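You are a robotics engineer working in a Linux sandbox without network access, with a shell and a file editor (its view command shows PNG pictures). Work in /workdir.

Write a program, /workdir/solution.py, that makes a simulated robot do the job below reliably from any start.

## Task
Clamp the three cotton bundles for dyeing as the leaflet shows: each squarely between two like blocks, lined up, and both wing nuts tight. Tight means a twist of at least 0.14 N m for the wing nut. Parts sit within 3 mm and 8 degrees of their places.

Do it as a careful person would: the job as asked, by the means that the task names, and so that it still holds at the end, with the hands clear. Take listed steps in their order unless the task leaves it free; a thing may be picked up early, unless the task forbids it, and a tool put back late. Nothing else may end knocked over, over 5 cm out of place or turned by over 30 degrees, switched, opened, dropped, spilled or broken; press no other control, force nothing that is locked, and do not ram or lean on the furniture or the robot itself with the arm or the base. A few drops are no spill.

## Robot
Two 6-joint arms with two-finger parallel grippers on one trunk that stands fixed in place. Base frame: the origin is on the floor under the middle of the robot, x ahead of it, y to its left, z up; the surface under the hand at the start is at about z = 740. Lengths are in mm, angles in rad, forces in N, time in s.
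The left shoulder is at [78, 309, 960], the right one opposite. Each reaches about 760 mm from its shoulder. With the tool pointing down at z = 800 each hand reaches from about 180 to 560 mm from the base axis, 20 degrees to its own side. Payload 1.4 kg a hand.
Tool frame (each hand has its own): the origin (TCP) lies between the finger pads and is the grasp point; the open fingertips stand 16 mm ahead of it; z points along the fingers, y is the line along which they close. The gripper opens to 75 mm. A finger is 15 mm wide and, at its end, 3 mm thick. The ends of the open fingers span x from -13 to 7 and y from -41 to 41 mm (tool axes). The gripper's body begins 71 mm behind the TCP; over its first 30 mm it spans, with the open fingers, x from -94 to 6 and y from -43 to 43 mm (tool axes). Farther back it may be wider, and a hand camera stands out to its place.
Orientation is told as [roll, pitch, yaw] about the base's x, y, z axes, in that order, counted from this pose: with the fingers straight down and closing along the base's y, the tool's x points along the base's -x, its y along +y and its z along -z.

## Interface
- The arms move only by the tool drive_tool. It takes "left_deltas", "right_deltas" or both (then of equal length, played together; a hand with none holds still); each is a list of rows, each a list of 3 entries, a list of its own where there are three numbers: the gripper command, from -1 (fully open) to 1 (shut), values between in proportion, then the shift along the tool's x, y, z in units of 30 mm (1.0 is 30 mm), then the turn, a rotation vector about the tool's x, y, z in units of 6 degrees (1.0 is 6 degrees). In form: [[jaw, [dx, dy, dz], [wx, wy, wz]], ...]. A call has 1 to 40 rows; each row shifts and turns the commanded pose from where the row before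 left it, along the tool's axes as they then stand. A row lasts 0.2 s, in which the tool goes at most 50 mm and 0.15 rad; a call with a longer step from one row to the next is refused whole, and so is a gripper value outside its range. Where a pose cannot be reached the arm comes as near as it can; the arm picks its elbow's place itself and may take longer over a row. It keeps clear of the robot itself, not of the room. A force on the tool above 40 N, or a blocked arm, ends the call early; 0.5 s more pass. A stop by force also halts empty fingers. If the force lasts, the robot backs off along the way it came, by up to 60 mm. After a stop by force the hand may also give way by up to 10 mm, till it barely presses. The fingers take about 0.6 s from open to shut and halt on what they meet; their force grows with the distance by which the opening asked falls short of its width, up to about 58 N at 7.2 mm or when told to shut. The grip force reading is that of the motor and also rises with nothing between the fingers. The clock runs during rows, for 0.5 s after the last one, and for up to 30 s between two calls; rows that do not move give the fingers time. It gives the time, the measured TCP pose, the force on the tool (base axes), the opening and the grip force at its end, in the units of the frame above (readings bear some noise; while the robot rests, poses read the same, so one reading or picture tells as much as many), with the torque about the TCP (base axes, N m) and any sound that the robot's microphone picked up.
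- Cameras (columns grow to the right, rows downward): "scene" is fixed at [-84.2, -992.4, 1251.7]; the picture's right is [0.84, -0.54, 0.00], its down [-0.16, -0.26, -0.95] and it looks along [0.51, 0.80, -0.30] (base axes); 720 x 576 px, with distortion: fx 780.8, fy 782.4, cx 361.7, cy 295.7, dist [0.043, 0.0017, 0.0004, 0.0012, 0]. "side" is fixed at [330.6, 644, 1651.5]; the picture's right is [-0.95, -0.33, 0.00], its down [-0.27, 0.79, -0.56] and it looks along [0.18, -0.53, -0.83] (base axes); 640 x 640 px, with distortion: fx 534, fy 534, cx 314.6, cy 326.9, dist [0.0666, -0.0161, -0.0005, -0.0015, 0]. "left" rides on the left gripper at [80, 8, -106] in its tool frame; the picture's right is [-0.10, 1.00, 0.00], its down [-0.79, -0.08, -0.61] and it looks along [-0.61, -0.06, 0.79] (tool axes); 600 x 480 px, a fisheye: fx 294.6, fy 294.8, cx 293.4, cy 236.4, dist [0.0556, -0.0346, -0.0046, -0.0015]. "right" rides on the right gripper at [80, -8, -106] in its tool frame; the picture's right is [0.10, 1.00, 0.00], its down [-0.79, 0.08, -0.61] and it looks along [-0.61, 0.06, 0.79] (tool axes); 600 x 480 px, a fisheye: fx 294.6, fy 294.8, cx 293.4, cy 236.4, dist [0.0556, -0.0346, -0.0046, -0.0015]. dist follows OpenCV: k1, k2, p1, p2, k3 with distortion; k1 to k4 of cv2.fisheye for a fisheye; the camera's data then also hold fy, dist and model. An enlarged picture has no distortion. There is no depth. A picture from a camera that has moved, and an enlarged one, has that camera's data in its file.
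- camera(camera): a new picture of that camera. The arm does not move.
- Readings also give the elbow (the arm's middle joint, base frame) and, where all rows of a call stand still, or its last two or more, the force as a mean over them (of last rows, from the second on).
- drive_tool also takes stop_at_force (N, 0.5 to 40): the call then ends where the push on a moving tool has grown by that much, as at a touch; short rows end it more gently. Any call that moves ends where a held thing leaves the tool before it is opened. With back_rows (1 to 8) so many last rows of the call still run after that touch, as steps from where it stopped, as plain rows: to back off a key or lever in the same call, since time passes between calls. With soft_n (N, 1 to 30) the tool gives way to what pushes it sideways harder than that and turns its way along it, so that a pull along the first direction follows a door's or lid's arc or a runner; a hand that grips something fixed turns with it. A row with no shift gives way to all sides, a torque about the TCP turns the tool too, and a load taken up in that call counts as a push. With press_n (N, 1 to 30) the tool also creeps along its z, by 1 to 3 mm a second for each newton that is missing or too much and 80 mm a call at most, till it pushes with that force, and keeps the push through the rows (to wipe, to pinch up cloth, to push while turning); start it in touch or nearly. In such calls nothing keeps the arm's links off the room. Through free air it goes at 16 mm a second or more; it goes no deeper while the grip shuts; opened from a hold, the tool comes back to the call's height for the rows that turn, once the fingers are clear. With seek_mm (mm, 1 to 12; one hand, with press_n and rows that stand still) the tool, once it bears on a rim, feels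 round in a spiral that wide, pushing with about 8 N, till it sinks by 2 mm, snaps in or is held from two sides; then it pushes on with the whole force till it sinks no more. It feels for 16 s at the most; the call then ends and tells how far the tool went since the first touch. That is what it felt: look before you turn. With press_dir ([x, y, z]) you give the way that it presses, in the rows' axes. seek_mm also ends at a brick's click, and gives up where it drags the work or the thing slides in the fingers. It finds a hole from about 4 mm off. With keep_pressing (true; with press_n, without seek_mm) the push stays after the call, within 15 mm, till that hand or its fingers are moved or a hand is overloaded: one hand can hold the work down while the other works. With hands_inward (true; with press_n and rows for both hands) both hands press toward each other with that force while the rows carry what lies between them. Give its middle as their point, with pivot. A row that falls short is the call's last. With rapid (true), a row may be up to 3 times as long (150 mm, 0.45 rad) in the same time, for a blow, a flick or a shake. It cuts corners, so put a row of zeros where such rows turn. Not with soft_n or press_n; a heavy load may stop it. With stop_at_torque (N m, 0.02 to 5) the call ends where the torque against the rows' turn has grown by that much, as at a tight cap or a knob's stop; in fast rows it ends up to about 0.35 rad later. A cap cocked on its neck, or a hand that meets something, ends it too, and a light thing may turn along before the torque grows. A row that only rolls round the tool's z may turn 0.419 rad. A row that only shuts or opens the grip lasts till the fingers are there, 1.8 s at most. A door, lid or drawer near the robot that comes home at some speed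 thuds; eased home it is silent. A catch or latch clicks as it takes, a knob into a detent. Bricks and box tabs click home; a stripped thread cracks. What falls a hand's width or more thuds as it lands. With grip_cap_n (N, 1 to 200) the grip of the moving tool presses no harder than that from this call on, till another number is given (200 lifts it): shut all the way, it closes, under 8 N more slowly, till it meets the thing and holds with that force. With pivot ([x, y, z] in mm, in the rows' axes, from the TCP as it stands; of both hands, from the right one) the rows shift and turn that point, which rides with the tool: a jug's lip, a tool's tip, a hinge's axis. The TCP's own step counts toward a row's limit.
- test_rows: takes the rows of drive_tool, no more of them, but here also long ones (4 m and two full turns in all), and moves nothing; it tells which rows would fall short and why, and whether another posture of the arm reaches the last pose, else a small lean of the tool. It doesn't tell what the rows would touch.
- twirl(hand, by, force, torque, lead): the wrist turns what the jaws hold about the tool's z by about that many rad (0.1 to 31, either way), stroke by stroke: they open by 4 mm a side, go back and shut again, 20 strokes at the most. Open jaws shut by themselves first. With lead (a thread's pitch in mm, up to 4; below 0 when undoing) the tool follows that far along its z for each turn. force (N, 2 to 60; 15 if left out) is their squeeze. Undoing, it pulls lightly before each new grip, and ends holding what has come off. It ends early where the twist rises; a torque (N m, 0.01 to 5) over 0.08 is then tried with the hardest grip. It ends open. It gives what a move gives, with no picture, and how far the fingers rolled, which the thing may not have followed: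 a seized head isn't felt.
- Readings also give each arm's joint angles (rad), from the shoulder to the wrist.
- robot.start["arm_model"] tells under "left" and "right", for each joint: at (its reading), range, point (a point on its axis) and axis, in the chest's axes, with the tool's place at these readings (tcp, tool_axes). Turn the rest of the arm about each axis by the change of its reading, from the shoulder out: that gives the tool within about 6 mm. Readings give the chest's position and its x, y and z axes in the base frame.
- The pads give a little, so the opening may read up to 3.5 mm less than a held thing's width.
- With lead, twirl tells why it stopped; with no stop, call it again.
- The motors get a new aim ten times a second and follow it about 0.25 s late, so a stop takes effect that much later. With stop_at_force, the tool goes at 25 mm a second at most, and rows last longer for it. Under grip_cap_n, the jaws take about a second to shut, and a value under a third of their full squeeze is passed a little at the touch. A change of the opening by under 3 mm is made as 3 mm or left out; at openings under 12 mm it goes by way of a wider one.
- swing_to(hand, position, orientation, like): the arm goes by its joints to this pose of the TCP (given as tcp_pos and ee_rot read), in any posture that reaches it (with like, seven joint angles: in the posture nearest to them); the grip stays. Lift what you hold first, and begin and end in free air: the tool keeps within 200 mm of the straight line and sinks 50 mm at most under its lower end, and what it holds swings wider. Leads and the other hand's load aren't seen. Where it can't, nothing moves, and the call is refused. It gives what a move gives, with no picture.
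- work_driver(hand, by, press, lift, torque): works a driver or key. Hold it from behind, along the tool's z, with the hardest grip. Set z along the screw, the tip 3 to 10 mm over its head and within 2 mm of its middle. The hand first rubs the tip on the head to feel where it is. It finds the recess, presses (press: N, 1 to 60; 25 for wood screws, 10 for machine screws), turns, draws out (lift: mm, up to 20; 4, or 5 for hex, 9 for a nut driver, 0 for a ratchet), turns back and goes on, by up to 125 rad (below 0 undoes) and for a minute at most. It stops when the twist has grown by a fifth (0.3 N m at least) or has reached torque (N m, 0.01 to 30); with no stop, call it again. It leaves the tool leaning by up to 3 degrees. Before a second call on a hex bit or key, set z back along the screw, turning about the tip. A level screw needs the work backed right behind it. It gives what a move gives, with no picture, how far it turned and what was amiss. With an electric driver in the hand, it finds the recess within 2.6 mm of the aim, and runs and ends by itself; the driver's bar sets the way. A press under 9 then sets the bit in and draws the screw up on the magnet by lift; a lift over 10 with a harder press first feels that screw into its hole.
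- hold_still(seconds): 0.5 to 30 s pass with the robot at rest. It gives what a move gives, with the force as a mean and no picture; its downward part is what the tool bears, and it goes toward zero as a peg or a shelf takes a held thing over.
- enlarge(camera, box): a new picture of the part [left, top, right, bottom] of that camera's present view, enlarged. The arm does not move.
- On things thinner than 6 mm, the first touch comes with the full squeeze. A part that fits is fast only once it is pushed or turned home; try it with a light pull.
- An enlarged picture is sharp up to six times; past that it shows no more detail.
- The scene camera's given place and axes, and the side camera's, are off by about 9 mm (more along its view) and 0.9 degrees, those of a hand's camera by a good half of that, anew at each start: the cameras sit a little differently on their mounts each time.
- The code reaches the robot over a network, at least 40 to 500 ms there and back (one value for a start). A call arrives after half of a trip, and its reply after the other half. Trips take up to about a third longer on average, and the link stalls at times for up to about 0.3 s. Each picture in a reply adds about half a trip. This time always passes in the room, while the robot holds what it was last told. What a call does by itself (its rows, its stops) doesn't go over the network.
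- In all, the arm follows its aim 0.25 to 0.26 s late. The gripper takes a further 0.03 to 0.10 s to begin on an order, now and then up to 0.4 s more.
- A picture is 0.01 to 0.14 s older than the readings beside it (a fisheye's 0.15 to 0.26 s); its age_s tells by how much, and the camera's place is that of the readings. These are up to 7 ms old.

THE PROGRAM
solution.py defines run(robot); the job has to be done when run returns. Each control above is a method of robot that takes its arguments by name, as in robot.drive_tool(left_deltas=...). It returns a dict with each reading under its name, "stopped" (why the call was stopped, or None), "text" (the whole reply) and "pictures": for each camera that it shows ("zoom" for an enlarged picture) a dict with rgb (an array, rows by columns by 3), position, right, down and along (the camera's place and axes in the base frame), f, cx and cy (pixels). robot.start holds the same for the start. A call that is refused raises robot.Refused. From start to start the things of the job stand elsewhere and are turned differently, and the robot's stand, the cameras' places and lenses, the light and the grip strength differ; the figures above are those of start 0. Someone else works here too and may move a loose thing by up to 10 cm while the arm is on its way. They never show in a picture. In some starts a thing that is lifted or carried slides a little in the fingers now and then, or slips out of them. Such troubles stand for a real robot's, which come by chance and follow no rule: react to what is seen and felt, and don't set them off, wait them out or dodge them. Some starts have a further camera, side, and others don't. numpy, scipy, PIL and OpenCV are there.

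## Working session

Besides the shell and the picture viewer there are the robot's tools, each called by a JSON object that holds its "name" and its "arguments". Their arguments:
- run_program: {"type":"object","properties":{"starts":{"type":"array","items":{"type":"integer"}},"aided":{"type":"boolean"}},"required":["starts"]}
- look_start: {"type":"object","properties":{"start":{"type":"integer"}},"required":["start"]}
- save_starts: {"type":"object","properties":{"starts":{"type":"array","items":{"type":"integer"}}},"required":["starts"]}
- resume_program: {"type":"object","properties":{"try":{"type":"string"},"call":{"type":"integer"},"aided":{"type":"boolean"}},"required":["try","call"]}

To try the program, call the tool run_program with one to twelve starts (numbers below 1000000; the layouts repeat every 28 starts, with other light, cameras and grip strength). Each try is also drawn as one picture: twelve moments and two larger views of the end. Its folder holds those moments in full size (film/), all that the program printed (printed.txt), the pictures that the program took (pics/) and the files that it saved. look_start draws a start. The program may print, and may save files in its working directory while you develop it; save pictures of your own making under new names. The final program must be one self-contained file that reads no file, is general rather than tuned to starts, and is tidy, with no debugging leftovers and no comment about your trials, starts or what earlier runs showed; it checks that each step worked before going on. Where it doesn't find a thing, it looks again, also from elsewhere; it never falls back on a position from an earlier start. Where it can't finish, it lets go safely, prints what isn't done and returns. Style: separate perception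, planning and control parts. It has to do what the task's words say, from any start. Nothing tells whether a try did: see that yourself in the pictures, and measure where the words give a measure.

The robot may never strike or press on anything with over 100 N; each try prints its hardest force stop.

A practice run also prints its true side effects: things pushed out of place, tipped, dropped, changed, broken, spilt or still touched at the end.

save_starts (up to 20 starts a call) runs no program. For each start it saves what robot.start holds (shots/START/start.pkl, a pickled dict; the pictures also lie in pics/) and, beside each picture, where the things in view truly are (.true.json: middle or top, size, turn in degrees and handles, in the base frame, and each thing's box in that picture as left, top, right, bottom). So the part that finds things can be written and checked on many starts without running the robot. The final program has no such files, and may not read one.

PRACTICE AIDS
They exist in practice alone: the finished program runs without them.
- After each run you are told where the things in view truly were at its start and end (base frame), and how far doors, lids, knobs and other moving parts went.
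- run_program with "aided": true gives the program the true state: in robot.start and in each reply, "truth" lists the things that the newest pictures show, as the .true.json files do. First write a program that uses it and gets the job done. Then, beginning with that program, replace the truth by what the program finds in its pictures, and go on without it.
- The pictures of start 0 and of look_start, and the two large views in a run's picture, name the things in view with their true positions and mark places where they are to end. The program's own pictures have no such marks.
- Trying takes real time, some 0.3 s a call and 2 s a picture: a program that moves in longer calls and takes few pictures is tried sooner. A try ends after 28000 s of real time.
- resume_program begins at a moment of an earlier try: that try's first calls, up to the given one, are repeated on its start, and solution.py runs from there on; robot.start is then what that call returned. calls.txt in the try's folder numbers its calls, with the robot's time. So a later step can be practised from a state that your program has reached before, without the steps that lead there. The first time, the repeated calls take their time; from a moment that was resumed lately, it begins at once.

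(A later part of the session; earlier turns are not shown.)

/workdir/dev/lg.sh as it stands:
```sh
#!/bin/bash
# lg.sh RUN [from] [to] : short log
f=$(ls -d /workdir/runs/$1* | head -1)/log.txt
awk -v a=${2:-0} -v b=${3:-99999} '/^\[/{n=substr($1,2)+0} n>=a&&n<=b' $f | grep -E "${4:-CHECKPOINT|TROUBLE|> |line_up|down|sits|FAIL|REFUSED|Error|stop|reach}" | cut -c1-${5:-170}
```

```bash
cd /workdir/dev && ./lg.sh 037_start4 120 158 "measure" 230 | grep bundle; cat fitview.py; cat p2_vision.py
```

```text
[121 243s]   measure #151 bundle 8 OK sup 0.93 shown 0.45 d 459 (-0.1 0.4 -0.3|-0.1 -0.1 -0.2) err [-1.8  3.7 -0.3] -0.4
[122 243s]   measure #152 bundle 6 OK sup 0.87 shown 0.72 d 147 (-0.1 -0.1 -0.2|-0.0 0.1 -0.1) onbase est (-76.0 -0.0 38.4 yaw 90.0 tilt 0.1) true (-76.1 -0.0 39.0 yaw -179.0 tilt 0.0) 2
[126 249s]   measure #154 bundle 8 OK sup 0.95 shown 0.93 d 470 (-0.5 -0.4 0.6|-0.1 -0.0 -0.3) err [-1.8  3.7 -0.3] -0.4
[127 249s]   measure #155 bundle 6 OK sup 0.69 shown 0.97 d 175 (-0.1 3.0 4.5|7.2 -1.0 1.0) onbase est (-78.9 -0.3 31.4 yaw 91.1 tilt 7.2) true (-76.1 -0.0 28.0 yaw -179.0 tilt 0.0) 0
[130 252s]   measure #158 bundle 6 OK sup 0.79 shown 1.00 d 186 (0.5 -2.5 -3.1|-2.2 0.4 -0.3) onbase est (-77.4 0.3 28.8 yaw 90.8 tilt 5.1) true (-76.1 -0.0 28.0 yaw -179.0 tilt 0.0) 0
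[132 255s]   measure #160 bundle 8 OK sup 0.97 shown 0.32 d 468 (-0.1 -0.1 -0.3|0.0 0.0 -0.5) err [-1.8  3.7 -0.3] -0.5
[133 255s]   measure #161 bundle 6 OK sup 0.80 shown 1.00 d 183 (-0.1 -1.1 -0.9|-0.8 0.2 -0.2) onbase est (-76.6 0.3 28.1 yaw 90.6 tilt 4.2) true (-76.1 -0.0 28.0 yaw -179.0 tilt 0.0) 0
[137 264s]   measure #162 bundle 6 OK sup 0.90 shown 0.73 d 141 (0.1 0.4 -0.4|-2.2 -0.1 -0.3) onbase est (-78.1 1.0 74.0 yaw 90.4 tilt 2.2) true (-76.1 -0.0 74.0 yaw 180.0 tilt 0.0) 0
[139 266s]   measure #164 bundle 8 OK sup 0.87 shown 0.54 d 462 (0.2 0.2 -0.0|0.0 -0.1 0.3) err [-1.8  3.7 -0.3] -0.4
[140 266s]   measure #165 bundle 6 OK sup 0.91 shown 0.73 d 141 (-0.0 -0.2 -0.2|-0.2 0.1 -0.1) onbase est (-77.5 1.1 65.3 yaw 90.2 tilt 0.1) true (-77.1 1.0 65.0 yaw 180.0 tilt 0.0) 2
[142 268s]   measure #167 bundle 8 OK sup 0.81 shown 0.33 d 451 (-0.1 -0.2 -0.4|-0.0 -0.1 0.0) err [-1.8  3.7 -0.3] -0.4
[143 268s]   measure #168 bundle 6 OK sup 0.93 shown 0.68 d 141 (-0.2 -0.1 -0.2|-0.0 0.4 -0.4) onbase est (-73.7 -1.0 38.2 yaw 89.5 tilt 0.3) true (-74.2 -1.1 38.0 yaw 180.0 tilt 0.0) 2
[146 271s]   measure #170 bundle 6 OK sup 0.89 shown 0.69 d 141 (-0.0 -0.1 0.0|-0.0 0.1 -0.1) onbase est (-77.0 0.6 37.4 yaw 90.0 tilt 0.5) true (-77.1 0.0 38.0 yaw 180.0 tilt 0.0) 2
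[149 274s]   measure #172 bundle 6 OK sup 0.93 shown 0.68 d 141 (0.0 -0.1 -0.1|0.0 -0.1 0.1) onbase est (-75.6 -1.1 37.0 yaw 89.9 tilt 0.4) true (-76.2 -2.0 37.0 yaw 180.0 tilt 0.0) 2
[152 276s]   measure #174 bundle 6 OK sup 0.91 shown 0.69 d 141 (-0.1 -0.1 -0.1|-0.1 0.1 -0.1) onbase est (-76.0 0.4 38.9 yaw 90.1 tilt 0.3) true (-76.1 -0.0 39.0 yaw 180.0 tilt 0.0) 2
[156 282s]   measure #176 bundle 8 OK sup 0.90 shown 0.54 d 463 (-0.4 -0.9 0.5|0.1 0.1 -0.4) err [-1.8  3.7 -0.3] -0.5
[157 282s]   measure #177 bundle 6 OK sup 0.67 shown 1.00 d 171 (-0.4 2.2 3.6|6.8 -1.1 0.8) onbase est (-78.4 -0.1 30.4 yaw 90.7 tilt 6.9) true (-76.1 -0.0 28.0 yaw 180.0 tilt 0.0) 0
"""fitview.py RUNFOLDER fit numbers... [refit] -> m.png (magenta/green: fit; yellow: expected)"""
from lib import *
import json
from PIL import Image
SH={s.name:s for s in BLOCKS+[BUNDLE,BAR,BASE,NUT,PALM,gripper_shape(39)]}
sh=lambda n: SH[n] if isinstance(n,str) else finger_shape(n)
def picture(run,call):
    calls=[int(l.split()[0]) for l in open(run+'/calls.txt') if l.split()[-1] in('camera','enlarge')]
    fs=sorted((f for f in glob.glob(run+'/pics/*.png') if not os.path.basename(f).startswith('000')),key=lambda f:int(os.path.basename(f).split('_')[0]))
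    f=fs[calls.index(call)-len(calls)]; j=json.load(open(f[:-3]+'json')); j['rgb']=np.array(Image.open(f).convert('RGB')); return j
def load(run,f):
    v=View(picture(run,f['call'])); v.screens=[(sh(n),p,m) for n,p,m in f['screens']]; return v
def folder(x): return x if '/' in x else glob.glob(f'/workdir/runs/{x}*')[0]
if __name__=='__main__':
    run=folder(sys.argv[1]); F=pickle.load(open(run+'/fits.pkl','rb')); ims=[]; A=sys.argv[2:]
    for i in [int(x) for x in A if x.isdigit()]:
        f=F[i]; v=load(run,f); s=sh(f['shape']); place,sup=f['place'],f['support']
        if 'refit' in A: fit=match(v,s,f['expected'],f['doubt']); place,sup=fit.place,fit.support
        e=project_edges(v,s,place); ext=np.ptp(e.uv,axis=0).max() if len(e.uv) else 600; S=int(np.clip(450/ext,1,8))
        im=overlay(v,[(s,place)] if 'bare' not in A else [],S=S,crop=None if 'full' in A or 'bare' in A else 60); im=cv2.resize(im,(600,int(600*im.shape[0]/im.shape[1])))
        cv2.putText(im,'#%d c%d %s %.2f'%(i,f['call'],f['shape'],sup),(4,22),0,.7,(255,0,0),2); ims.append(im)
    mont(ims,cols=min(3,len(ims)),w=600 if len(ims)<7 else 480)

# ======================================================================================
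# Perception: fitting shapes to pictures
# ======================================================================================

def ramp(value, low, high):
    return np.clip((value - low) / (high - low), 0, 1)


def colour_share(rgb, name):
    """How much each pixel looks like the named kind of part, or like the table (0 to 1)."""
    r, g, b = np.moveaxis(rgb, -1, 0)
    top = rgb.max(-1) + 8
    if name == 'table':
        return ramp((np.minimum(g, b) - r) / top, 0.08, 0.20) * ramp((b - g) / top, 0.36, 0.24)
    if name == 'round':
        return ramp((r - g) / top, 0.15, 0.45) * ramp((g - b) / (np.abs(r - b) + 8), 0.22, 0.12)
    if name == 'square':
        return ramp((np.minimum(r, g) - b) / top, 0.28, 0.42) * ramp((r - g) / top, 0.32, 0.22)
    if name == 'triangle':
        return ramp((b - np.maximum(r, g)) / top, 0.16, 0.34)
    if name == 'bundle':
        return ramp((top - 8 - rgb.min(-1)) / top, 0.22, 0.10) * ramp(top, 70, 110)
    if name == 'bar':
        return ramp((r - g) / top, 0.03, 0.18) * ramp((g - b) / (np.abs(r - b) + 4), 0.03, 0.13)
    if name == 'finger':
        return ramp(top, 75, 45)
    if name == 'base':
        return ramp((r - g) / top, -0.14, -0.04) * ramp(top, 50, 80)
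    return 1 - colour_share(rgb, 'table')


def sample(image, uv):
    uv = np.ascontiguousarray(uv, np.float32)
    return cv2.remap(image, uv[..., 0], uv[..., 1], cv2.INTER_LINEAR, borderMode=cv2.BORDER_REPLICATE)


class View:
    """A picture with its lens.  Whatever stands in `screens` hides the things behind it."""

    def __init__(self, picture):
        self.rgb = np.asarray(picture['rgb'], np.float32)
        self.focal = np.array([picture['f'], picture.get('fy', picture['f'])])
        self.centre = np.array([picture['cx'], picture['cy']])
        self.fisheye = picture['dist'] if picture.get('model') == 'fisheye' else None
        self.size = np.array(self.rgb.shape[1::-1])
        axes = np.column_stack([picture['right'], picture['down'], picture['along']])
        self.pose = pose(Rotation.from_matrix(axes).as_matrix(), picture['position'])
        self.screens = []                # (shape, pose in the camera's frame, margin)
        self.depth_error = 0.0           # of a distance told from a thing's size, as a share of it
        self._shares = {}

    def _fisheye_radius(self, angle):
        return angle * np.polyval([*self.fisheye[::-1], 1.0], angle * angle)

    def pixels(self, points):
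        """Pixels of points given in the camera's frame."""
        if self.fisheye is None:
            return points[..., :2] / np.maximum(points[..., 2:], 1e-3) * self.focal + self.centre
        radius = np.hypot(points[..., 0], points[..., 1]) + 1e-9
        angle = np.minimum(np.arctan2(radius, points[..., 2]), 1.25)
        return points[..., :2] * (self._fisheye_radius(angle) / radius)[..., None] * self.focal + self.centre

    def rays(self, uv):
        flat = (np.asarray(uv, float) - self.centre) / self.focal
        if self.fisheye is None:
            return unit(np.concatenate([flat, np.ones_like(flat[..., :1])], -1))
        angles = np.linspace(0, 1.25, 200)
        angle = np.interp(np.linalg.norm(flat, axis=-1), self._fisheye_radius(angles), angles)
        return np.concatenate([unit(flat) * np.sin(angle)[..., None], np.cos(angle)[..., None]], -1)

    def on_level(self, uv, z):
        """Where in the room the pixels' lines of sight come down to the height z."""
        rays = self.rays(uv) @ self.pose[:3, :3].T
        return self.pose[:3, 3] + rays * ((z - self.pose[2, 3]) / np.minimum(rays[..., 2:], -1e-3))

    def scale(self, point):
        """Pixels to a millimetre at a point in the camera's frame."""
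        return self.focal[0] / length(point)

    def shows(self, points, border=4):
        """Which of the points in the camera's frame lie in the picture and are not hidden."""
        uv = self.pixels(points)
        seen = ((uv >= border) & (uv < self.size - border)).all(1) & (unit(points)[:, 2] > 0.5)
        for shape, place, margin in self.screens:
            back = inverse(place)
            seen &= ~shape.hides(back[:3, 3], apply(back, points), margin)
        return seen

    def share(self, name):
        if name not in self._shares:
            self._shares[name] = colour_share(cv2.GaussianBlur(self.rgb, (0, 0), 0.8), name)
        return self._shares[name]


@dataclass
class Edges:
    """The edge points of a shape that a view shows; normals point outward on the outline."""
    points: np.ndarray
    uv: np.ndarray
    normals: np.ndarray
    outline: np.ndarray
    half_widths: np.ndarray              # in pixels, where a point is the middle of a rod
    shown: float                         # their share of all the edges that face the camera


def project_edges(view, shape, place):
    rows = shape.edges(inverse(place)[:3, 3])
    seen = view.shows(apply(place, rows[:, :3]))
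    points, tangents, outward, radii = np.split(rows[seen], (3, 6, 9), axis=1)
    in_camera = apply(place, points)
    uv = view.pixels(in_camera)
    along = unit(view.pixels(apply(place, points + 0.1 * tangents)) - uv)
    normals = along[:, ::-1] * (1, -1)
    side = ((view.pixels(apply(place, points + 0.1 * outward)) - uv) * normals).sum(1)
    normals[side < 0] *= -1
    sideways = unit(np.cross(in_camera, tangents @ place[:3, :3].T))
    half_widths = np.abs(((view.pixels(in_camera + radii * sideways) - uv) * normals).sum(1))
    return Edges(points, uv, normals, outward.any(1), half_widths, float(seen.mean()))


def colour_slope(view, uv, normals, offsets):
    """The colour along each normal at evenly spaced offsets, and its rate of change."""
    line = uv[:, None] + normals[:, None] * offsets[:, None]
    along = (normals[:, ::-1] * (1, -1))[:, None]
    profile = sum(sample(view.rgb, line + k * along) for k in (-1.2, 0, 1.2)) / 3
    step = offsets[1] - offsets[0]
    return profile, gaussian_filter1d(profile, 0.8 / step, axis=1, order=1) / step


def edge_strength(view, uv, normals, offsets):
    profile, slope = colour_slope(view, uv, normals, offsets)
    return np.linalg.norm(slope, axis=2) * np.sqrt(150 / (profile.max(2) + 25))


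def rod_strength(view, uv, normals, half_widths, offsets):
    """How well a grey strip of the given width on a coloured ground fits at each offset."""
    def colour_at(across):
        line = uv[:, None] + normals[:, None] * (offsets + across[:, None])[..., None]
        along = (normals[:, ::-1] * (1, -1))[:, None]
        rgb = sum(sample(view.rgb, line + k * along) for k in (-1.5, 0, 1.5)) / 3
        return (rgb - rgb.mean(2, keepdims=True)) / (rgb.mean(2, keepdims=True) + 60)

    gap = 0.8 + 0.15 * half_widths
    steps = []
    for side in (-1, 1):
        inner, outer = (np.linalg.norm(colour_at(side * (0.93 * half_widths + k * gap)), axis=2) for k in (-1, 1))
        steps.append(np.maximum(outer - inner, 0))
    return gaussian_filter1d(150 * np.sqrt(steps[0] * steps[1]), 1.5, axis=1)


def find_edges(view, shape, edges, reach):
    """The offset along its normal to the picture's edge for each edge point, and its weight."""
    offsets = np.arange(-reach - 2, reach + 2.01, 0.5)
    strength = edge_strength(view, edges.uv, edges.normals, offsets)
    rods = edges.half_widths > 0
    if rods.any():
        strength[rods] = rod_strength(view, edges.uv[rods], edges.normals[rods], edges.half_widths[rods], offsets)
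    peaks = (strength >= np.roll(strength, 1, 1)) & (strength > np.roll(strength, -1, 1))
    peaks &= np.abs(offsets) <= reach
    merit = np.minimum(strength, 12 + 0.25 * strength) * peaks
    if edges.outline.any():
        line = edges.uv[:, None] + edges.normals[:, None] * offsets[:, None]
        inner, outer = (sample(view.share(shape.name), line + k * edges.normals[:, None]) for k in (-2.5, 2.5))
        merit *= np.where(edges.outline[:, None], 0.3 + np.clip(inner - outer, -0.25, 0.7), 1)
    best = np.argmax(merit * np.exp(-(offsets / reach) ** 2), axis=1).clip(1, len(offsets) - 2)
    rows = np.arange(len(best))
    a, b, c = (strength[rows, best + k] for k in (-1, 0, 1))
    fine = np.clip(0.5 * (a - c) / np.minimum(a - 2 * b + c, -1e-6), -1, 1)
    return offsets[best] + 0.5 * fine, ramp(merit[rows, best], 1.5, 8)


@dataclass
class Fit:
    """A shape's pose in a camera's frame, and what the picture says of a small twist from there."""
    place: np.ndarray
    support: float                       # the share of its edge points that lie on an edge
    shown: float
    information: np.ndarray
    pull: np.ndarray                     # the information times the twist that the picture asks for

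    def blur(self, covariance):
        """Allow for a further error of the fit."""
        damping = np.linalg.inv(np.eye(6) + self.information @ covariance)
        self.information, self.pull = damping @ self.information, damping @ self.pull


def edge_jacobian(view, edges, place):
    """The edge points' pixels, and how they move with a twist and with a swelling of the outline."""
    uv = view.pixels(apply(place, edges.points))
    slopes = np.stack([((view.pixels(apply(place, edges.points + 0.05 * axis)) - uv) * edges.normals).sum(1)
                       for axis in np.eye(3)], 1) / 0.05
    return uv, np.c_[slopes, np.cross(edges.points, slopes), edges.outline]


def shared_error(view, edges, place, grain):
    """The covariance of the error that blur and glare give to a fit, however many points it has."""
    middle = edges.points.mean(0)
    sight = middle - inverse(place)[:3, 3]
    angle = 2.5 * grain / np.ptp(edges.uv, axis=0).max()
    covariance = np.diag([(0.7 * grain / view.scale(sight)) ** 2] * 3 + [angle ** 2] * 3)
    covariance[:3, :3] += np.outer(sight, sight) * (angle ** 2 + view.depth_error ** 2)
    return adjoint(shift(*middle)) @ covariance @ adjoint(shift(*middle)).T


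def refine(view, shape, place, anchor, doubt, reach):
    """Fit the shape's edges to the picture's; `doubt` is the covariance about `anchor`, in its axes."""
    prior = np.linalg.inv(doubt)
    for reach in [*np.geomspace(reach, 2.5, 2 + int(2.5 * math.log(reach / 2.5))), 2.0]:
        edges = project_edges(view, shape, place)
        if len(edges.uv) < 12:
            return Fit(place, 0.0, edges.shown, np.zeros((6, 6)), np.zeros(6))
        grain = 0.3 + 0.08 * view.scale(apply(place, edges.points).mean(0))
        offsets, weights = find_edges(view, shape, edges, reach)
        targets = edges.uv + offsets[:, None] * edges.normals
        swelling = 0.0
        for scale in (0.6 * reach, 0.35 * reach, 0.3 * reach):
            uv, jacobian = edge_jacobian(view, edges, place)
            misses = ((targets - uv) * edges.normals).sum(1)
            trust = weights / (1 + ((misses - swelling * edges.outline) / max(scale, grain)) ** 2)
            weighted = jacobian * trust[:, None] / (4 * grain ** 2)
            full, pull = weighted.T @ jacobian, weighted.T @ misses
            stiffness = full[6, 6] + 1 / grain ** 2
            information = full[:6, :6] - np.outer(full[6, :6], full[6, :6]) / stiffness
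            reduced = pull[:6] - full[6, :6] * pull[6] / stiffness
            step = np.linalg.solve(information + prior, reduced + prior @ twist_between(place, anchor))
            swelling = (pull[6] - full[6, :6] @ step) / stiffness
            place = place @ twist_pose(step)
    close = np.exp(-((misses - swelling * edges.outline) / (0.5 + 2 * grain)) ** 2)
    fit = Fit(place, float(np.mean(weights * close)), edges.shown, information, reduced - information @ step)
    fit.blur(shared_error(view, edges, place, grain))
    return fit


def slide_to_match(view, shape, place, reach):
    """Slide the shape across the picture by up to `reach` pixels; gives the best score and pose."""
    edges = project_edges(view, shape, place)
    if len(edges.uv) < 12:
        return -1.0, place
    some = np.flatnonzero(edges.half_widths == 0)[::max(1, len(edges.uv) // 110)]
    uv, normals, outline = edges.uv[some], edges.normals[some], edges.outline[some]
    step = max(1.0, reach / 20)
    grid = np.arange(-reach, reach + 0.01, step)
    slides = np.stack(np.meshgrid(grid, grid), -1).reshape(-1, 2)
    at = uv[:, None] + slides
    gap = (1.0 + step) * normals[:, None]
    across = np.linalg.norm(sample(view.rgb, at + gap) - sample(view.rgb, at - gap), axis=2)
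    gap = gap[..., ::-1] * (1, -1)
    along = np.linalg.norm(sample(view.rgb, at + gap) - sample(view.rgb, at - gap), axis=2)
    score = ramp(across - along, 4, 40).mean(0)
    if outline.any():
        at, gap = at[outline], (2.0 + step) * normals[outline, None]
        share = view.share(shape.name)
        score += (sample(share, at - gap) - sample(share, at + gap)).mean(0)
    score *= 1 - 0.1 * (slides ** 2).sum(1) / reach ** 2
    best = int(np.argmax(score))
    middle = uv.mean(0)
    before, after = view.rays([middle, middle + slides[best]])
    distance = length(apply(place, edges.points).mean(0))
    return float(score[best]), shift(*(after - before) * distance) @ place


def match(view, shape, expected, doubt):
    """The best fit of the shape about its expected pose in the camera's frame."""
    scale = view.scale(expected[:3, 3])
    slide = np.clip(3.5 * scale * math.sqrt(np.linalg.eigvalsh(doubt[:3, :3])[-1]), 5, 130)
    yaw_range = min(2.5 * math.sqrt(doubt[5, 5]), shape.symmetry / 2)
    count = int(yaw_range / max(5 / (scale * shape.radius), 0.05 if shape.radius > 60 else 0.2) + 0.5)
    slid = [slide_to_match(view, shape, expected @ turn(z=yaw), slide)
            for yaw in np.linspace(-yaw_range, yaw_range, 2 * count + 3)[1:-1]]
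    turning = math.sqrt(np.trace(doubt[3:5, 3:5]) + min(doubt[5, 5], 0.05 ** 2))
    reach = np.clip(scale * shape.radius * 2 * turning + slide / 15, 4, 20)
    fits = [refine(view, shape, place, expected, 4 * doubt, reach)
            for _, place in sorted(slid, key=lambda s: -s[0])[:3]]
    return max(fits, key=lambda fit: fit.support)


def colour_match(view, shape, place):
    """How far the shape's upper face, or else all that lies inside its outline, has the shape's colour."""
    points = shape.solids[0].points
    middle, matches = points.mean(0), []
    for inside in (points[points[:, 2] > points[:, 2].max() - 0.1] * (0.8, 0.8, 1), middle + 0.8 * (points - middle)):
        inside = apply(place, inside)
        inside = inside[view.shows(inside)]
        if shape.coloured and len(inside):
            matches.append(float(sample(view.share(shape.name), view.pixels(inside)[None]).mean()))
    return max(matches, default=1.0)


def patches(view, shape):
    """Poses in the room for the patches that have the shape's colour and size and lie on the table."""
    mask = (view.share(shape.name) > 0.5).astype(np.uint8)
    if shape is NUT:
        mask = cv2.morphologyEx(mask, cv2.MORPH_CLOSE, np.ones((3, 3)))
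    else:
        mask = cv2.morphologyEx(mask, cv2.MORPH_OPEN, np.ones((7, 7) if shape is BASE else (3, 3)))
    long, short = np.sort(np.ptp(shape.corners[:, :2], axis=0))[::-1]
    least = 0.4 if shape is NUT else 0.75
    count, labels, stats, _ = cv2.connectedComponentsWithStats(mask)
    for label in np.flatnonzero(stats[1:, cv2.CC_STAT_AREA] >= 25) + 1:
        patch = (labels == label).astype(np.uint8)
        around = cv2.dilate(patch, np.ones((11, 11))) > cv2.dilate(patch, np.ones((5, 5)))
        ground = view.on_level(np.argwhere(patch)[:, ::-1], TABLE_Z + 12)
        middle, sides, angle = cv2.minAreaRect(ground[:, :2].astype(np.float32))
        if (view.share('table')[around].mean() > 0.45
                and least * long < max(sides) < 1.2 * long + 35 and least * short < min(sides) < 1.2 * short + 35):
            yield level_pose(*middle, TABLE_Z, angle * DEG + (math.pi / 2 if sides[1] > sides[0] else 0))
```

```bash
cd /workdir/dev && export OMP_NUM_THREADS=1 OPENBLAS_NUM_THREADS=1 && python fitview.py 037_start4 152 155 177; ./lg.sh 037_start0 100 300 "measure.*onbase" 230 | grep -v "d 1[34][0-9] " | sed 's/sup.*onbase//' | head -40
```

```text
[109 206s]   measure #150 bundle 6 OK  est (178.9 -127.5 43.9 yaw -9.3 tilt 0.6) true (178.4 -127.0 44.0 yaw -99.0 tilt 0.0) 0
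[112 213s]   measure #154 bundle 6 OK  est (-78.6 -1.5 64.9 yaw -89.7 tilt 0.3) true (-76.0 -0.7 64.0 yaw 180.0 tilt 0.0) 1
[115 216s]   measure #158 bundle 6 OK  est (-75.6 0.9 39.2 yaw -90.1 tilt 0.2) true (-72.9 1.1 38.0 yaw 180.0 tilt 0.0) 0
[118 219s]   measure #162 bundle 6 OK  est (-77.0 -0.5 37.2 yaw -90.1 tilt 0.2) true (-73.3 0.2 37.0 yaw 180.0 tilt 0.0) 0
[121 222s]   measure #166 bundle 6 OK  est (-76.2 0.7 37.1 yaw -90.0 tilt 0.1) true (-72.9 1.1 37.0 yaw 180.0 tilt 0.0) 0
[124 225s]   measure #170 bundle 6 OK  est (-76.7 -0.9 38.5 yaw -90.0 tilt 0.2) true (-71.6 -0.7 38.0 yaw 180.0 tilt 0.0) 0
[129 232s]   measure #174 bundle 6 OK  est (-74.6 0.1 26.9 yaw -90.3 tilt 0.6) true (-71.1 0.2 28.0 yaw 180.0 tilt 0.0) 0
[149 288s]   measure #188 bundle 7 OK  est (-118.0 94.6 43.7 yaw 159.1 tilt 1.2) true (-117.2 97.2 43.0 yaw -111.0 tilt 0.0) 0
[152 294s]   measure #192 bundle 7 OK  est (-0.7 1.1 66.4 yaw 90.3 tilt 0.3) true (2.2 2.3 67.0 yaw -179.0 tilt 0.0) 0
[155 297s]   measure #195 bundle 7 OK  est (1.3 -0.7 37.9 yaw 90.2 tilt 0.3) true (4.5 0.0 38.0 yaw 180.0 tilt 0.0) 1
[158 300s]   measure #198 bundle 7 OK  est (0.3 -0.1 38.4 yaw 89.7 tilt 0.1) true (2.7 0.9 39.0 yaw 180.0 tilt 0.0) 0
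[163 306s]   measure #202 bundle 7 OK  est (-0.6 -0.2 28.0 yaw 90.2 tilt 0.4) true (1.3 0.5 28.0 yaw 180.0 tilt 0.0) 0
[179 344s]   measure #210 bundle 8 OK  est (146.4 -141.7 44.3 yaw 77.4 tilt 0.7) true (148.5 -140.3 44.0 yaw -103.0 tilt 0.0) 0
[182 349s]   measure #214 bundle 8 OK  est (78.5 0.6 65.3 yaw -0.0 tilt 0.3) true (78.7 1.7 66.0 yaw 180.0 tilt 0.0) 1
[185 352s]   measure #217 bundle 8 OK  est (77.1 -0.5 38.8 yaw 0.1 tilt 0.2) true (76.9 0.3 39.0 yaw 180.0 tilt 0.0) 0
[188 355s]   measure #220 bundle 8 OK  est (74.4 0.5 38.1 yaw -0.1 tilt 0.2) true (74.2 1.6 38.0 yaw 180.0 tilt 0.0) 0
[191 358s]   measure #223 bundle 8 OK  est (75.8 -0.1 38.2 yaw 0.1 tilt 0.2) true (76.0 0.7 38.0 yaw 180.0 tilt 0.0) 0
[196 364s]   measure #227 bundle 8 OK  est (75.8 -0.1 27.9 yaw -0.2 tilt 0.4) true (76.0 0.7 28.0 yaw 180.0 tilt 0.0) 0
[202 379s]   measure #231 round 3 OK  est (123.8 -247.9 43.6 yaw 61.2 tilt 0.6) true (124.1 -245.2 44.0 yaw 163.0 tilt 0.0) 0
[205 384s]   measure #234 round 3 OK  est (-74.8 0.8 84.5 yaw 20.1 tilt 0.5) true (-74.3 2.8 85.0 yaw 122.0 tilt 0.0) 1
[208 387s]   measure #237 round 3 OK  est (-75.4 -1.0 57.0 yaw 19.8 tilt 0.3) true (-74.2 0.6 58.0 yaw 122.0 tilt 0.0) 1
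[211 390s]   measure #240 round 3 OK  est (-76.1 -0.1 58.2 yaw 20.1 tilt 0.1) true (-74.7 1.9 59.0 yaw 122.0 tilt 0.0) 0
[216 396s]   measure #243 round 3 OK  est (-75.9 1.5 46.9 yaw 20.3 tilt 0.5) true (-75.2 3.3 48.0 yaw 122.0 tilt 0.0) 0
[222 410s]   measure #246 square 4 OK  est (207.3 -277.6 45.5 yaw 59.1 tilt 0.8) true (208.0 -276.1 45.0 yaw 149.0 tilt 0.0) 0
[225 415s]   measure #248 square 4 OK  est (0.4 -0.9 86.5 yaw 90.2 tilt 0.1) true (-0.5 1.3 12.0 yaw 180.0 tilt 0.0) 0
[228 418s]   measure #251 square 4 OK  est (-1.0 -0.4 58.1 yaw 90.0 tilt 0.2) true (-0.5 1.3 12.0 yaw 180.0 tilt 0.0) 0
[231 421s]   measure #254 square 4 OK  est (0.7 -0.1 57.3 yaw 89.9 tilt 0.1) true (-0.5 1.3 12.0 yaw 180.0 tilt 0.0) 0
[234 424s]   measure #257 square 4 OK  est (0.1 -0.7 58.3 yaw 90.3 tilt 0.1) true (-0.5 1.3 12.0 yaw 180.0 tilt 0.0) 0
[237 427s]   measure #260 square 4 OK  est (-0.5 -0.6 57.3 yaw 90.1 tilt 0.5) true (-0.5 1.3 12.0 yaw 180.0 tilt 0.0) 0
[242 433s]   measure #263 square 4 OK  est (-0.0 0.1 47.7 yaw 89.2 tilt 0.2) true (-0.5 1.3 48.0 yaw 179.0 tilt 0.0) 0
[248 446s]   measure #266 triangle 5 OK  est (-46.3 -191.3 42.3 yaw 53.7 tilt 1.1) true (-47.3 -195.0 43.0 yaw 173.0 tilt 0.0) 0
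[251 451s]   measure #268 triangle 5 OK  est (77.4 -5.0 83.4 yaw 0.5 tilt 0.9) true (72.1 -7.3 84.0 yaw 120.0 tilt 0.0) 1
[254 454s]   measure #270 triangle 5 OK  est (75.6 -4.2 58.4 yaw -0.0 tilt 0.2) true (70.3 -6.5 12.0 yaw 120.0 tilt 0.0) 0
[259 460s]   measure #272 triangle 5 OK  est (75.3 -2.7 48.9 yaw -1.3 tilt 0.3) true (69.8 -5.1 48.0 yaw 119.0 tilt 0.0) 0
```

View /workdir/m.png

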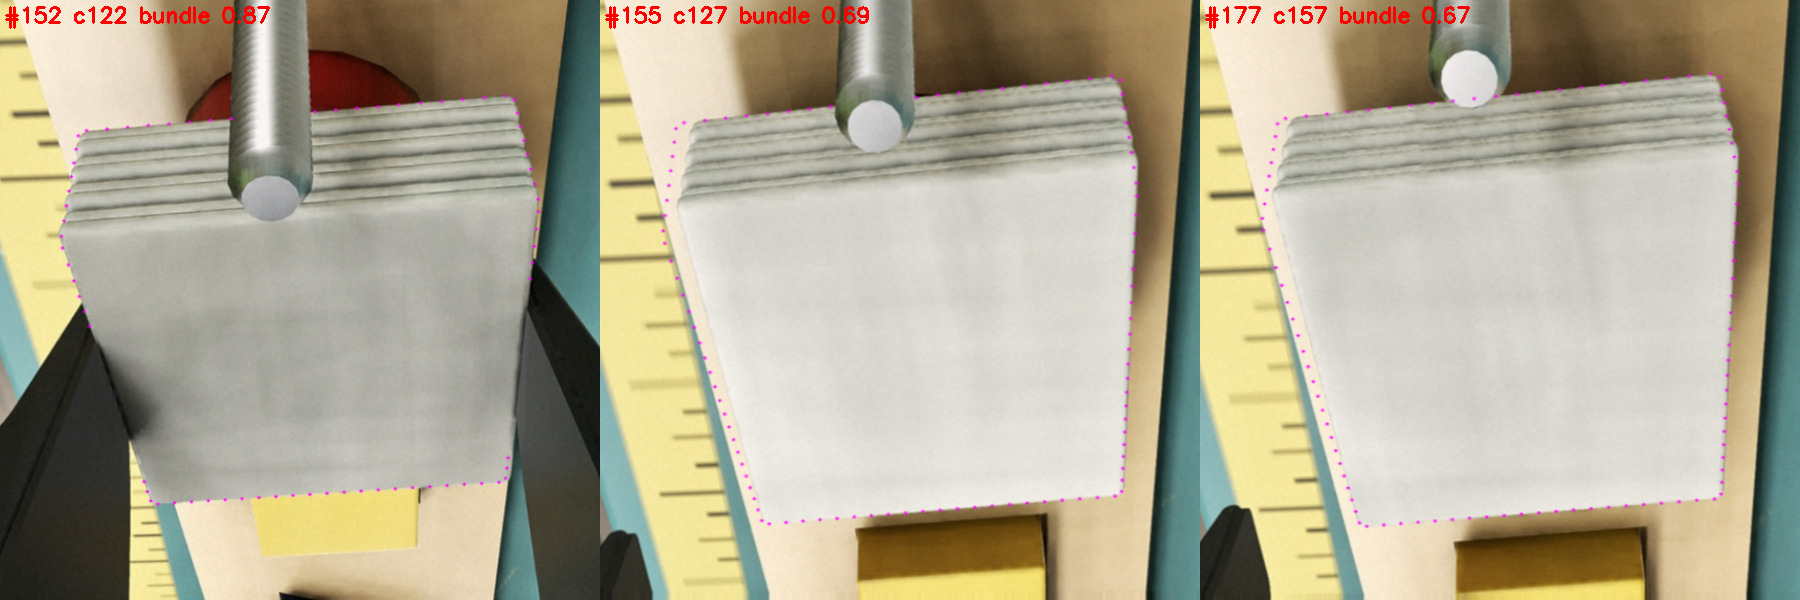

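```bash
cd /workdir/dev && export OMP_NUM_THREADS=1 OPENBLAS_NUM_THREADS=1 && ./lg.sh 037_start0 88 130 "measure" 200 | cut -c1-175 | grep -v "nut\|bar "; python fitview.py 037_start0 151 167 171 full
```

```text
[88 159s]   measure #135 triangle 2 OK sup 0.87 shown 0.56 d 151 (-0.3 0.5 0.6|0.1 0.1 0.2) onbase est (76.4 -3.9 22.1 yaw -119.6 tilt 0.2) true (71.2 -6.9 22.0 yaw 120.0 tilt
[92 165s]   measure #136 base 10 OK sup 0.84 shown 0.59 d 245 (0.9 -0.4 0.6|0.1 0.1 0.4) err [-3.8 -1.8  0.6] -0.3
[92 165s]   measure #137 triangle 5 OK sup 0.87 shown 1.00 d 335 (0.2 -1.2 0.3|-0.1 0.3 0.3) err [-10.4  -4.3  -0.5] 0.7
[93 165s]   measure #138 triangle 2 OK sup 0.93 shown 0.70 d 184 (0.6 -1.3 -1.1|-1.7 -0.1 -0.1) onbase est (75.0 -3.6 11.5 yaw -120.2 tilt 1.7) true (70.3 -6.5 12.0 yaw 120.0 
[95 174s]   measure #140 bundle 6 OK sup 0.96 shown 1.00 d 165 (-2.2 -1.2 2.4|-0.1 0.9 -0.3) err [-4.  -3.4  0.5] -0.3
[95 174s]   measure #141 bundle 8 OK sup 0.94 shown 0.55 d 116 (-0.0 1.1 -0.6|0.2 -0.4 0.4) err [-3.8 -2.3  0.2] -0.5
[95 174s]   measure #143 bundle 7 OK sup 0.63 shown 0.78 d 353 (1.9 0.7 0.5|0.1 0.2 -0.5) err [-3.8 -1.8  0.1] 0.2
[100 189s]   measure #144 square 4 OK sup 0.71 shown 0.41 d 299 (-1.5 -1.3 -0.1|-0.3 0.8 0.2) err [-5.  -3.6 -0.1] 0.4
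[100 189s]   measure #145 triangle 5 OK sup 0.80 shown 1.00 d 335 (-0.2 0.1 -0.5|-0.2 -0.2 -0.1) err [-10.5  -3.7  -0.5] 0.7
[105 198s]   measure #146 bundle 6 OK sup 0.96 shown 1.00 d 186 (-1.4 1.0 1.6|1.8 -0.2 -0.2) err [-3.1 -1.7  0.1] -0.5
[105 198s]   measure #147 round 3 OK sup 0.92 shown 1.00 d 281 (-0.3 -0.1 -0.4|-0.0 0.6 0.0) err [-4.8 -2.4 -0.5] -0.2
[105 198s]   measure #148 square 4 OK sup 0.91 shown 0.65 d 295 (-0.3 -0.2 0.6|-0.8 0.6 -0.4) err [-5.5 -2.9 -0.1] 0.4
[105 198s]   measure #149 triangle 5 OK sup 0.81 shown 1.00 d 339 (-0.2 -0.0 -0.6|-0.2 0.4 -0.4) err [-10.9  -3.1  -0.5] 0.7
[109 206s]   measure #150 bundle 6 OK sup 0.85 shown 0.70 d 152 (0.8 0.6 0.2|0.3 0.1 -0.1) onbase est (178.9 -127.5 43.9 yaw -9.3 tilt 0.6) true (178.4 -127.0 44.0 yaw -99.0 t
[111 213s]   measure #151 base 10 OK sup 0.67 shown 0.27 d 170 (3.1 -0.0 -0.2|-0.2 -0.1 0.1) err [-5.  -0.3  0.5] -0.3
[111 213s]   measure #152 triangle 5 OK sup 0.92 shown 1.00 d 261 (-1.9 3.1 -0.7|0.1 0.5 -0.3) err [-10.7  -3.1  -0.6] 0.7
[111 213s]   measure #153 bundle 8 OK sup 0.90 shown 0.87 d 358 (-0.7 0.3 0.9|0.2 0.1 0.4) err [-3.9 -1.7  0.2] -0.4
[112 213s]   measure #154 bundle 6 OK sup 0.81 shown 0.70 d 152 (-0.0 0.2 0.1|-0.4 -0.0 0.0) onbase est (-78.6 -1.5 64.9 yaw -89.7 tilt 0.3) true (-76.0 -0.7 64.0 yaw 180.0 ti
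[114 216s]   measure #155 base 10 OK sup 0.88 shown 0.14 d 146 (-0.2 0.1 1.1|0.4 -0.0 0.2) err [-5.5  1.3  0.6] 0.1
[114 216s]   measure #156 triangle 5 OK sup 0.93 shown 1.00 d 247 (-0.5 0.3 -0.3|-0.0 0.3 -0.1) err [-10.7  -3.1  -0.6] 0.7
[114 216s]   measure #157 bundle 8 OK sup 0.87 shown 0.50 d 350 (-0.2 -0.1 -0.7|0.2 -0.3 0.0) err [-3.9 -1.7  0.2] -0.4
[115 216s]   measure #158 bundle 6 OK sup 0.88 shown 0.70 d 152 (-0.0 -0.0 0.0|-0.0 0.1 0.1) onbase est (-75.6 0.9 39.2 yaw -90.1 tilt 0.2) true (-72.9 1.1 38.0 yaw 180.0 tilt
[117 219s]   measure #159 base 10 OK sup 0.73 shown 0.21 d 144 (1.6 0.4 0.5|0.4 -0.1 0.1) err [-6.4  2.2  0.7] 0.2
[117 219s]   measure #160 triangle 5 OK sup 0.93 shown 1.00 d 245 (-0.2 0.1 -0.3|-0.0 0.2 -0.0) err [-10.6  -3.   -0.6] 0.7
[117 219s]   measure #161 bundle 8 OK sup 0.83 shown 0.49 d 349 (0.2 -0.0 -0.6|0.0 -0.1 -0.3) err [-3.8 -1.7  0.1] -0.4
[118 219s]   measure #162 bundle 6 OK sup 0.87 shown 0.70 d 152 (0.0 0.0 0.0|0.0 0.0 -0.0) onbase est (-77.0 -0.5 37.2 yaw -90.1 tilt 0.2) true (-73.3 0.2 37.0 yaw 180.0 tilt 
[120 222s]   measure #163 base 10 OK sup 0.79 shown 0.18 d 144 (0.4 0.1 0.7|0.3 -0.0 0.0) err [-6.5  2.2  0.7] 0.2
[120 222s]   measure #164 triangle 5 OK sup 0.93 shown 1.00 d 247 (-0.3 -0.2 0.1|-0.0 0.3 0.1) err [-10.6  -3.   -0.6] 0.7
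[120 222s]   measure #165 bundle 8 OK sup 0.88 shown 0.48 d 350 (-0.1 0.1 -0.1|0.0 0.1 0.1) err [-3.8 -1.7  0.1] -0.4
[121 222s]   measure #166 bundle 6 OK sup 0.86 shown 0.70 d 152 (0.0 -0.0 -0.0|0.0 -0.1 0.0) onbase est (-76.2 0.7 37.1 yaw -90.0 tilt 0.1) true (-72.9 1.1 37.0 yaw 180.0 tilt
[123 225s]   measure #167 base 10 OK sup 0.69 shown 0.21 d 145 (1.2 0.1 0.1|0.2 0.1 0.0) err [-7.   2.9  0.8] 0.3
[123 225s]   measure #168 triangle 5 OK sup 0.93 shown 1.00 d 247 (-0.1 -0.0 -0.2|-0.0 0.3 0.0) err [-10.5  -3.   -0.6] 0.7
[123 225s]   measure #169 bundle 8 OK sup 0.77 shown 0.49 d 351 (-0.4 -0.0 -0.4|0.3 -0.1 -0.3) err [-3.8 -1.7  0.1] -0.5
[124 225s]   measure #170 bundle 6 OK sup 0.87 shown 0.70 d 152 (-0.0 0.0 -0.0|0.0 0.0 -0.0) onbase est (-76.7 -0.9 38.5 yaw -90.0 tilt 0.2) true (-71.6 -0.7 38.0 yaw 180.0 ti
[128 232s]   measure #171 base 10 OK sup 0.83 shown 0.32 d 177 (-3.6 -1.3 0.6|0.0 0.4 0.0) err [-7.   2.6  0.9] 0.3
[128 232s]   measure #172 triangle 5 OK sup 0.90 shown 1.00 d 266 (2.3 -2.5 -0.6|-0.0 0.2 0.3) err [-10.7  -3.   -0.6] 0.7
[128 232s]   measure #173 bundle 8 OK sup 0.90 shown 0.94 d 365 (1.2 -0.0 -1.4|-0.3 0.2 -0.2) err [-3.7 -1.6  0.1] -0.5
[129 232s]   measure #174 bundle 6 OK sup 0.91 shown 1.00 d 182 (0.3 1.5 -1.0|0.6 0.2 -0.1) onbase est (-74.6 0.1 26.9 yaw -90.3 tilt 0.6) true (-71.1 0.2 28.0 yaw 180.0 tilt 
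```

View /workdir/m.png

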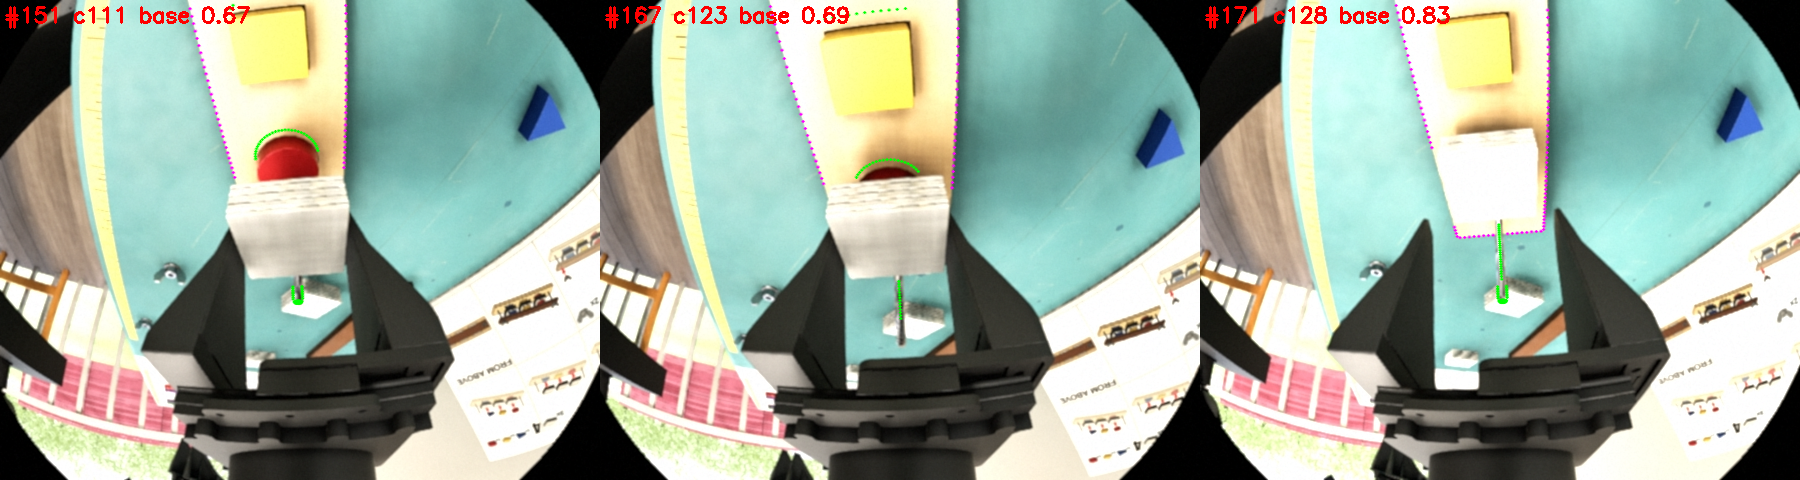

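```bash
cd /workdir/dev && export OMP_NUM_THREADS=1 OPENBLAS_NUM_THREADS=1 && ./lg.sh 037_start0 204 216 "measure (#[0-9]+) (base|round 3)|down" 200 | cut -c1-185; ./lg.sh 037_start1 156 216 "measure (#[0-9]+) (base|bundle.*onbase)|down" 200 | cut -c1-185 | tail -32
```

```text
[204 384s]   measure #232 base 10 OK sup 0.96 shown 0.21 d 187 (0.2 1.0 0.4|0.3 -0.1 0.1) err [-7.2 -1.   0.9] -0.2
[205 384s]   measure #234 round 3 OK sup 0.83 shown 0.67 d 156 (-0.3 0.1 -0.1|0.4 0.2 -0.0) onbase est (-74.8 0.8 84.5 yaw 20.1 tilt 0.5) true (-74.3 2.8 85.0 yaw 122.0 tilt 0.0) 1
[207 387s]   measure #235 base 10 OK sup 0.97 shown 0.19 d 163 (-0.0 0.1 0.2|0.1 -0.1 0.1) err [-7.1 -0.9  1. ] -0.1
[208 387s]   measure #237 round 3 OK sup 0.85 shown 0.69 d 156 (-0.6 -0.4 -0.4|-0.0 -0.0 -0.0) onbase est (-75.4 -1.0 57.0 yaw 19.8 tilt 0.3) true (-74.2 0.6 58.0 yaw 122.0 tilt 0.0) 1
[210 390s]   measure #238 base 10 OK sup 0.97 shown 0.19 d 165 (-0.1 0.2 0.1|0.1 -0.1 -0.0) err [-7.2 -1.   1. ] -0.2
[211 390s]   measure #240 round 3 OK sup 0.81 shown 0.69 d 156 (-0.2 -0.0 -0.1|-0.2 -0.0 -0.0) onbase est (-76.1 -0.1 58.2 yaw 20.1 tilt 0.1) true (-74.7 1.9 59.0 yaw 122.0 tilt 0.0) 0
[212 393s]   down (0.0 0.3 -0.5|-0.1 0.1 0.1)
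[215 396s]   measure #241 base 10 OK sup 0.95 shown 0.25 d 192 (0.7 -0.4 0.5|0.3 0.0 0.1) err [-7.2 -0.7  1. ] -0.1
[216 396s]   measure #243 round 3 OK sup 0.80 shown 1.00 d 181 (0.8 1.1 -0.4|0.5 0.2 0.6) onbase est (-75.9 1.5 46.9 yaw 20.3 tilt 0.5) true (-75.2 3.3 48.0 yaw 122.0 tilt 0.0) 0
[159 346s]   measure #181 bundle 8 OK sup 0.84 shown 0.71 d 150 (0.1 -0.0 -0.2|-0.3 0.2 -0.0) onbase est (-75.5 -1.1 38.5 yaw 179.9 tilt 0.3) true (-71.9 -1.5 40.0 yaw 90.0 tilt 0.0) 1
[161 348s]   measure #182 base 10 OK sup 0.93 shown 0.14 d 145 (-0.5 0.0 0.1|-0.3 -0.1 -0.0) err [-3.4  0.3 -1. ] 0.1
[162 348s]   measure #184 bundle 8 OK sup 0.80 shown 0.71 d 150 (0.1 -0.1 -0.1|-0.1 0.1 -0.2) onbase est (-75.2 -0.1 36.9 yaw 179.9 tilt 0.5) true (-71.5 -0.6 38.0 yaw 91.0 tilt 0.0) 1
[164 351s]   measure #185 base 10 OK sup 0.93 shown 0.14 d 147 (-0.4 -0.2 0.1|-0.2 -0.0 -0.0) err [-3.8  0.3 -1. ] 0.1
[165 351s]   measure #187 bundle 8 OK sup 0.77 shown 0.71 d 150 (0.1 0.1 -0.1|0.2 -0.1 0.1) onbase est (-76.3 0.3 39.6 yaw -179.9 tilt 0.3) true (-73.4 0.1 41.0 yaw 91.0 tilt 0.0) 1
[166 354s]   down (-0.2 -0.5 -0.7|0.4 0.0 -0.0)
[169 357s]   measure #188 base 10 OK sup 0.87 shown 0.31 d 177 (-2.4 0.3 0.0|0.2 0.0 0.3) err [-4.2  1.4 -0.9] 0.2
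[170 357s]   measure #190 bundle 8 OK sup 0.85 shown 1.00 d 181 (-1.7 -0.2 0.1|-0.4 -1.0 0.2) onbase est (-74.3 0.7 27.2 yaw -179.8 tilt 1.0) true (-72.1 0.7 28.0 yaw 91.0 tilt 0.0) 0
[172 364s]   measure #192 base 10 OK sup 0.80 shown 0.18 d 294 (-0.4 -1.5 0.8|0.5 0.0 -0.5) err [-4.4  1.4 -0.9] 0.2
[176 372s]   measure #193 bundle 7 OK sup 0.85 shown 0.73 d 151 (-1.5 -0.6 0.9|-0.8 -0.3 -0.5) onbase est (-278.6 -30.5 44.5 yaw -153.1 tilt 0.8) true (-276.7 -32.3 43.0 yaw 27.0 tilt 0
[178 377s]   measure #194 base 10 OK sup 0.92 shown 0.66 d 202 (1.3 -0.9 -1.0|-0.4 -0.1 -0.1) err [-4.4  1.  -1. ] 0.1
[179 377s]   measure #196 bundle 7 OK sup 0.83 shown 0.72 d 151 (0.0 0.4 0.4|0.5 -0.3 0.3) onbase est (-0.9 2.1 66.4 yaw -179.5 tilt 0.4) true (-0.6 1.3 67.0 yaw 1.0 tilt 0.0) 1
[181 380s]   measure #197 base 10 OK sup 0.92 shown 0.62 d 182 (0.1 0.2 -0.5|-0.0 -0.1 0.1) err [-4.5  1.2 -1. ] 0.2
[182 380s]   measure #199 bundle 7 OK sup 0.84 shown 0.73 d 151 (-0.0 0.2 0.2|0.0 -0.1 -0.0) onbase est (1.1 -2.6 38.5 yaw -180.0 tilt 0.2) true (0.9 -3.5 39.0 yaw 0.0 tilt 0.0) 1
[184 383s]   measure #200 base 10 OK sup 0.92 shown 0.63 d 178 (-0.3 -0.2 -0.0|-0.0 -0.0 -0.1) err [-4.7  1.3 -1.1] 0.1
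[185 383s]   measure #202 bundle 7 OK sup 0.84 shown 0.73 d 151 (-0.0 0.1 0.1|0.0 -0.0 0.0) onbase est (-0.7 1.0 37.9 yaw -180.0 tilt 0.2) true (-0.9 0.3 38.0 yaw 0.0 tilt 0.0) 0
[187 386s]   measure #203 base 10 OK sup 0.92 shown 0.63 d 179 (0.1 0.2 0.0|0.0 0.0 0.1) err [-4.6  1.2 -1.1] 0.2
[188 386s]   measure #205 bundle 7 OK sup 0.84 shown 0.73 d 151 (-0.0 0.1 0.1|0.0 0.1 0.0) onbase est (0.2 1.0 38.5 yaw -180.0 tilt 0.1) true (0.0 0.0 39.0 yaw 0.0 tilt 0.0) 0
[190 388s]   measure #206 base 10 OK sup 0.91 shown 0.63 d 179 (0.3 0.1 0.0|0.0 0.0 -0.1) err [-4.4  0.9 -1.1] 0.1
[191 388s]   measure #208 bundle 7 OK sup 0.84 shown 0.73 d 151 (-0.0 0.1 0.1|0.0 -0.0 -0.0) onbase est (-0.3 0.6 38.5 yaw 179.8 tilt 0.3) true (0.0 0.0 39.0 yaw 0.0 tilt 0.0) 1
[192 391s]   down (-0.5 0.5 -1.0|0.0 -0.1 -0.3)
[195 394s]   measure #209 base 10 OK sup 0.93 shown 0.65 d 208 (-1.0 0.1 0.3|0.1 -0.1 0.2) err [-4.5  1.  -1.1] 0.2
[196 394s]   measure #211 bundle 7 OK sup 0.88 shown 1.00 d 184 (-0.4 0.1 1.2|-0.8 0.2 -0.0) onbase est (0.9 -0.5 28.0 yaw 179.7 tilt 0.8) true (0.6 -1.3 28.0 yaw 0.0 tilt 0.0) 0
[198 400s]   measure #212 base 10 OK sup 0.94 shown 0.41 d 251 (1.3 -1.8 -1.3|-0.2 -0.1 -0.0) err [-4.6  0.9 -1.1] 0.1
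[202 408s]   measure #214 bundle 6 OK sup 0.88 shown 0.72 d 151 (-1.1 0.2 -0.7|0.5 0.4 -0.4) onbase est (65.5 -119.4 42.6 yaw -135.1 tilt 0.7) true (65.1 -119.5 42.0 yaw -45.0 tilt 0.0)
[204 413s]   measure #215 base 10 OK sup 0.79 shown 0.19 d 172 (-3.2 0.2 -0.4|0.1 0.3 -0.2) err [-4.8  1.5 -1.2] -0.0
[205 413s]   measure #216 bundle 6 OK sup 0.82 shown 0.72 d 150 (-0.4 -0.1 -0.4|-0.3 0.3 0.1) onbase est (77.6 0.8 66.2 yaw -179.5 tilt 0.6) true (73.7 0.8 67.0 yaw -89.0 tilt 0.0) 1
[208 415s]   measure #217 bundle 6 OK sup 0.83 shown 0.72 d 151 (-0.7 -0.2 -0.2|-0.2 -0.8 0.2) onbase est (78.0 -0.9 38.3 yaw -180.0 tilt 0.6) true (74.0 -1.4 39.0 yaw -90.0 tilt 0.0) 1
[211 418s]   measure #218 bundle 6 OK sup 0.83 shown 0.72 d 151 (-0.2 -0.0 -0.3|-0.0 -0.1 0.0) onbase est (75.7 -0.0 37.9 yaw -179.9 tilt 0.2) true (71.2 -0.4 38.0 yaw -90.0 tilt 0.0) 0
[212 420s]   down (0.7 -0.4 0.1|-0.1 -0.2 0.1)
[215 424s]   measure #219 base 10 OK sup 0.89 shown 0.27 d 181 (4.0 -0.1 -3.7|-0.1 -0.8 0.3) err [-4.4  0.6 -1.3] 0.2
[216 424s]   measure #220 bundle 6 OK sup 0.86 shown 1.00 d 184 (0.6 0.5 -0.5|0.4 -2.9 -0.3) onbase est (74.8 -0.0 27.7 yaw 179.8 tilt 3.0) true (72.4 0.2 28.0 yaw -90.0 tilt 0.0) 0
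```

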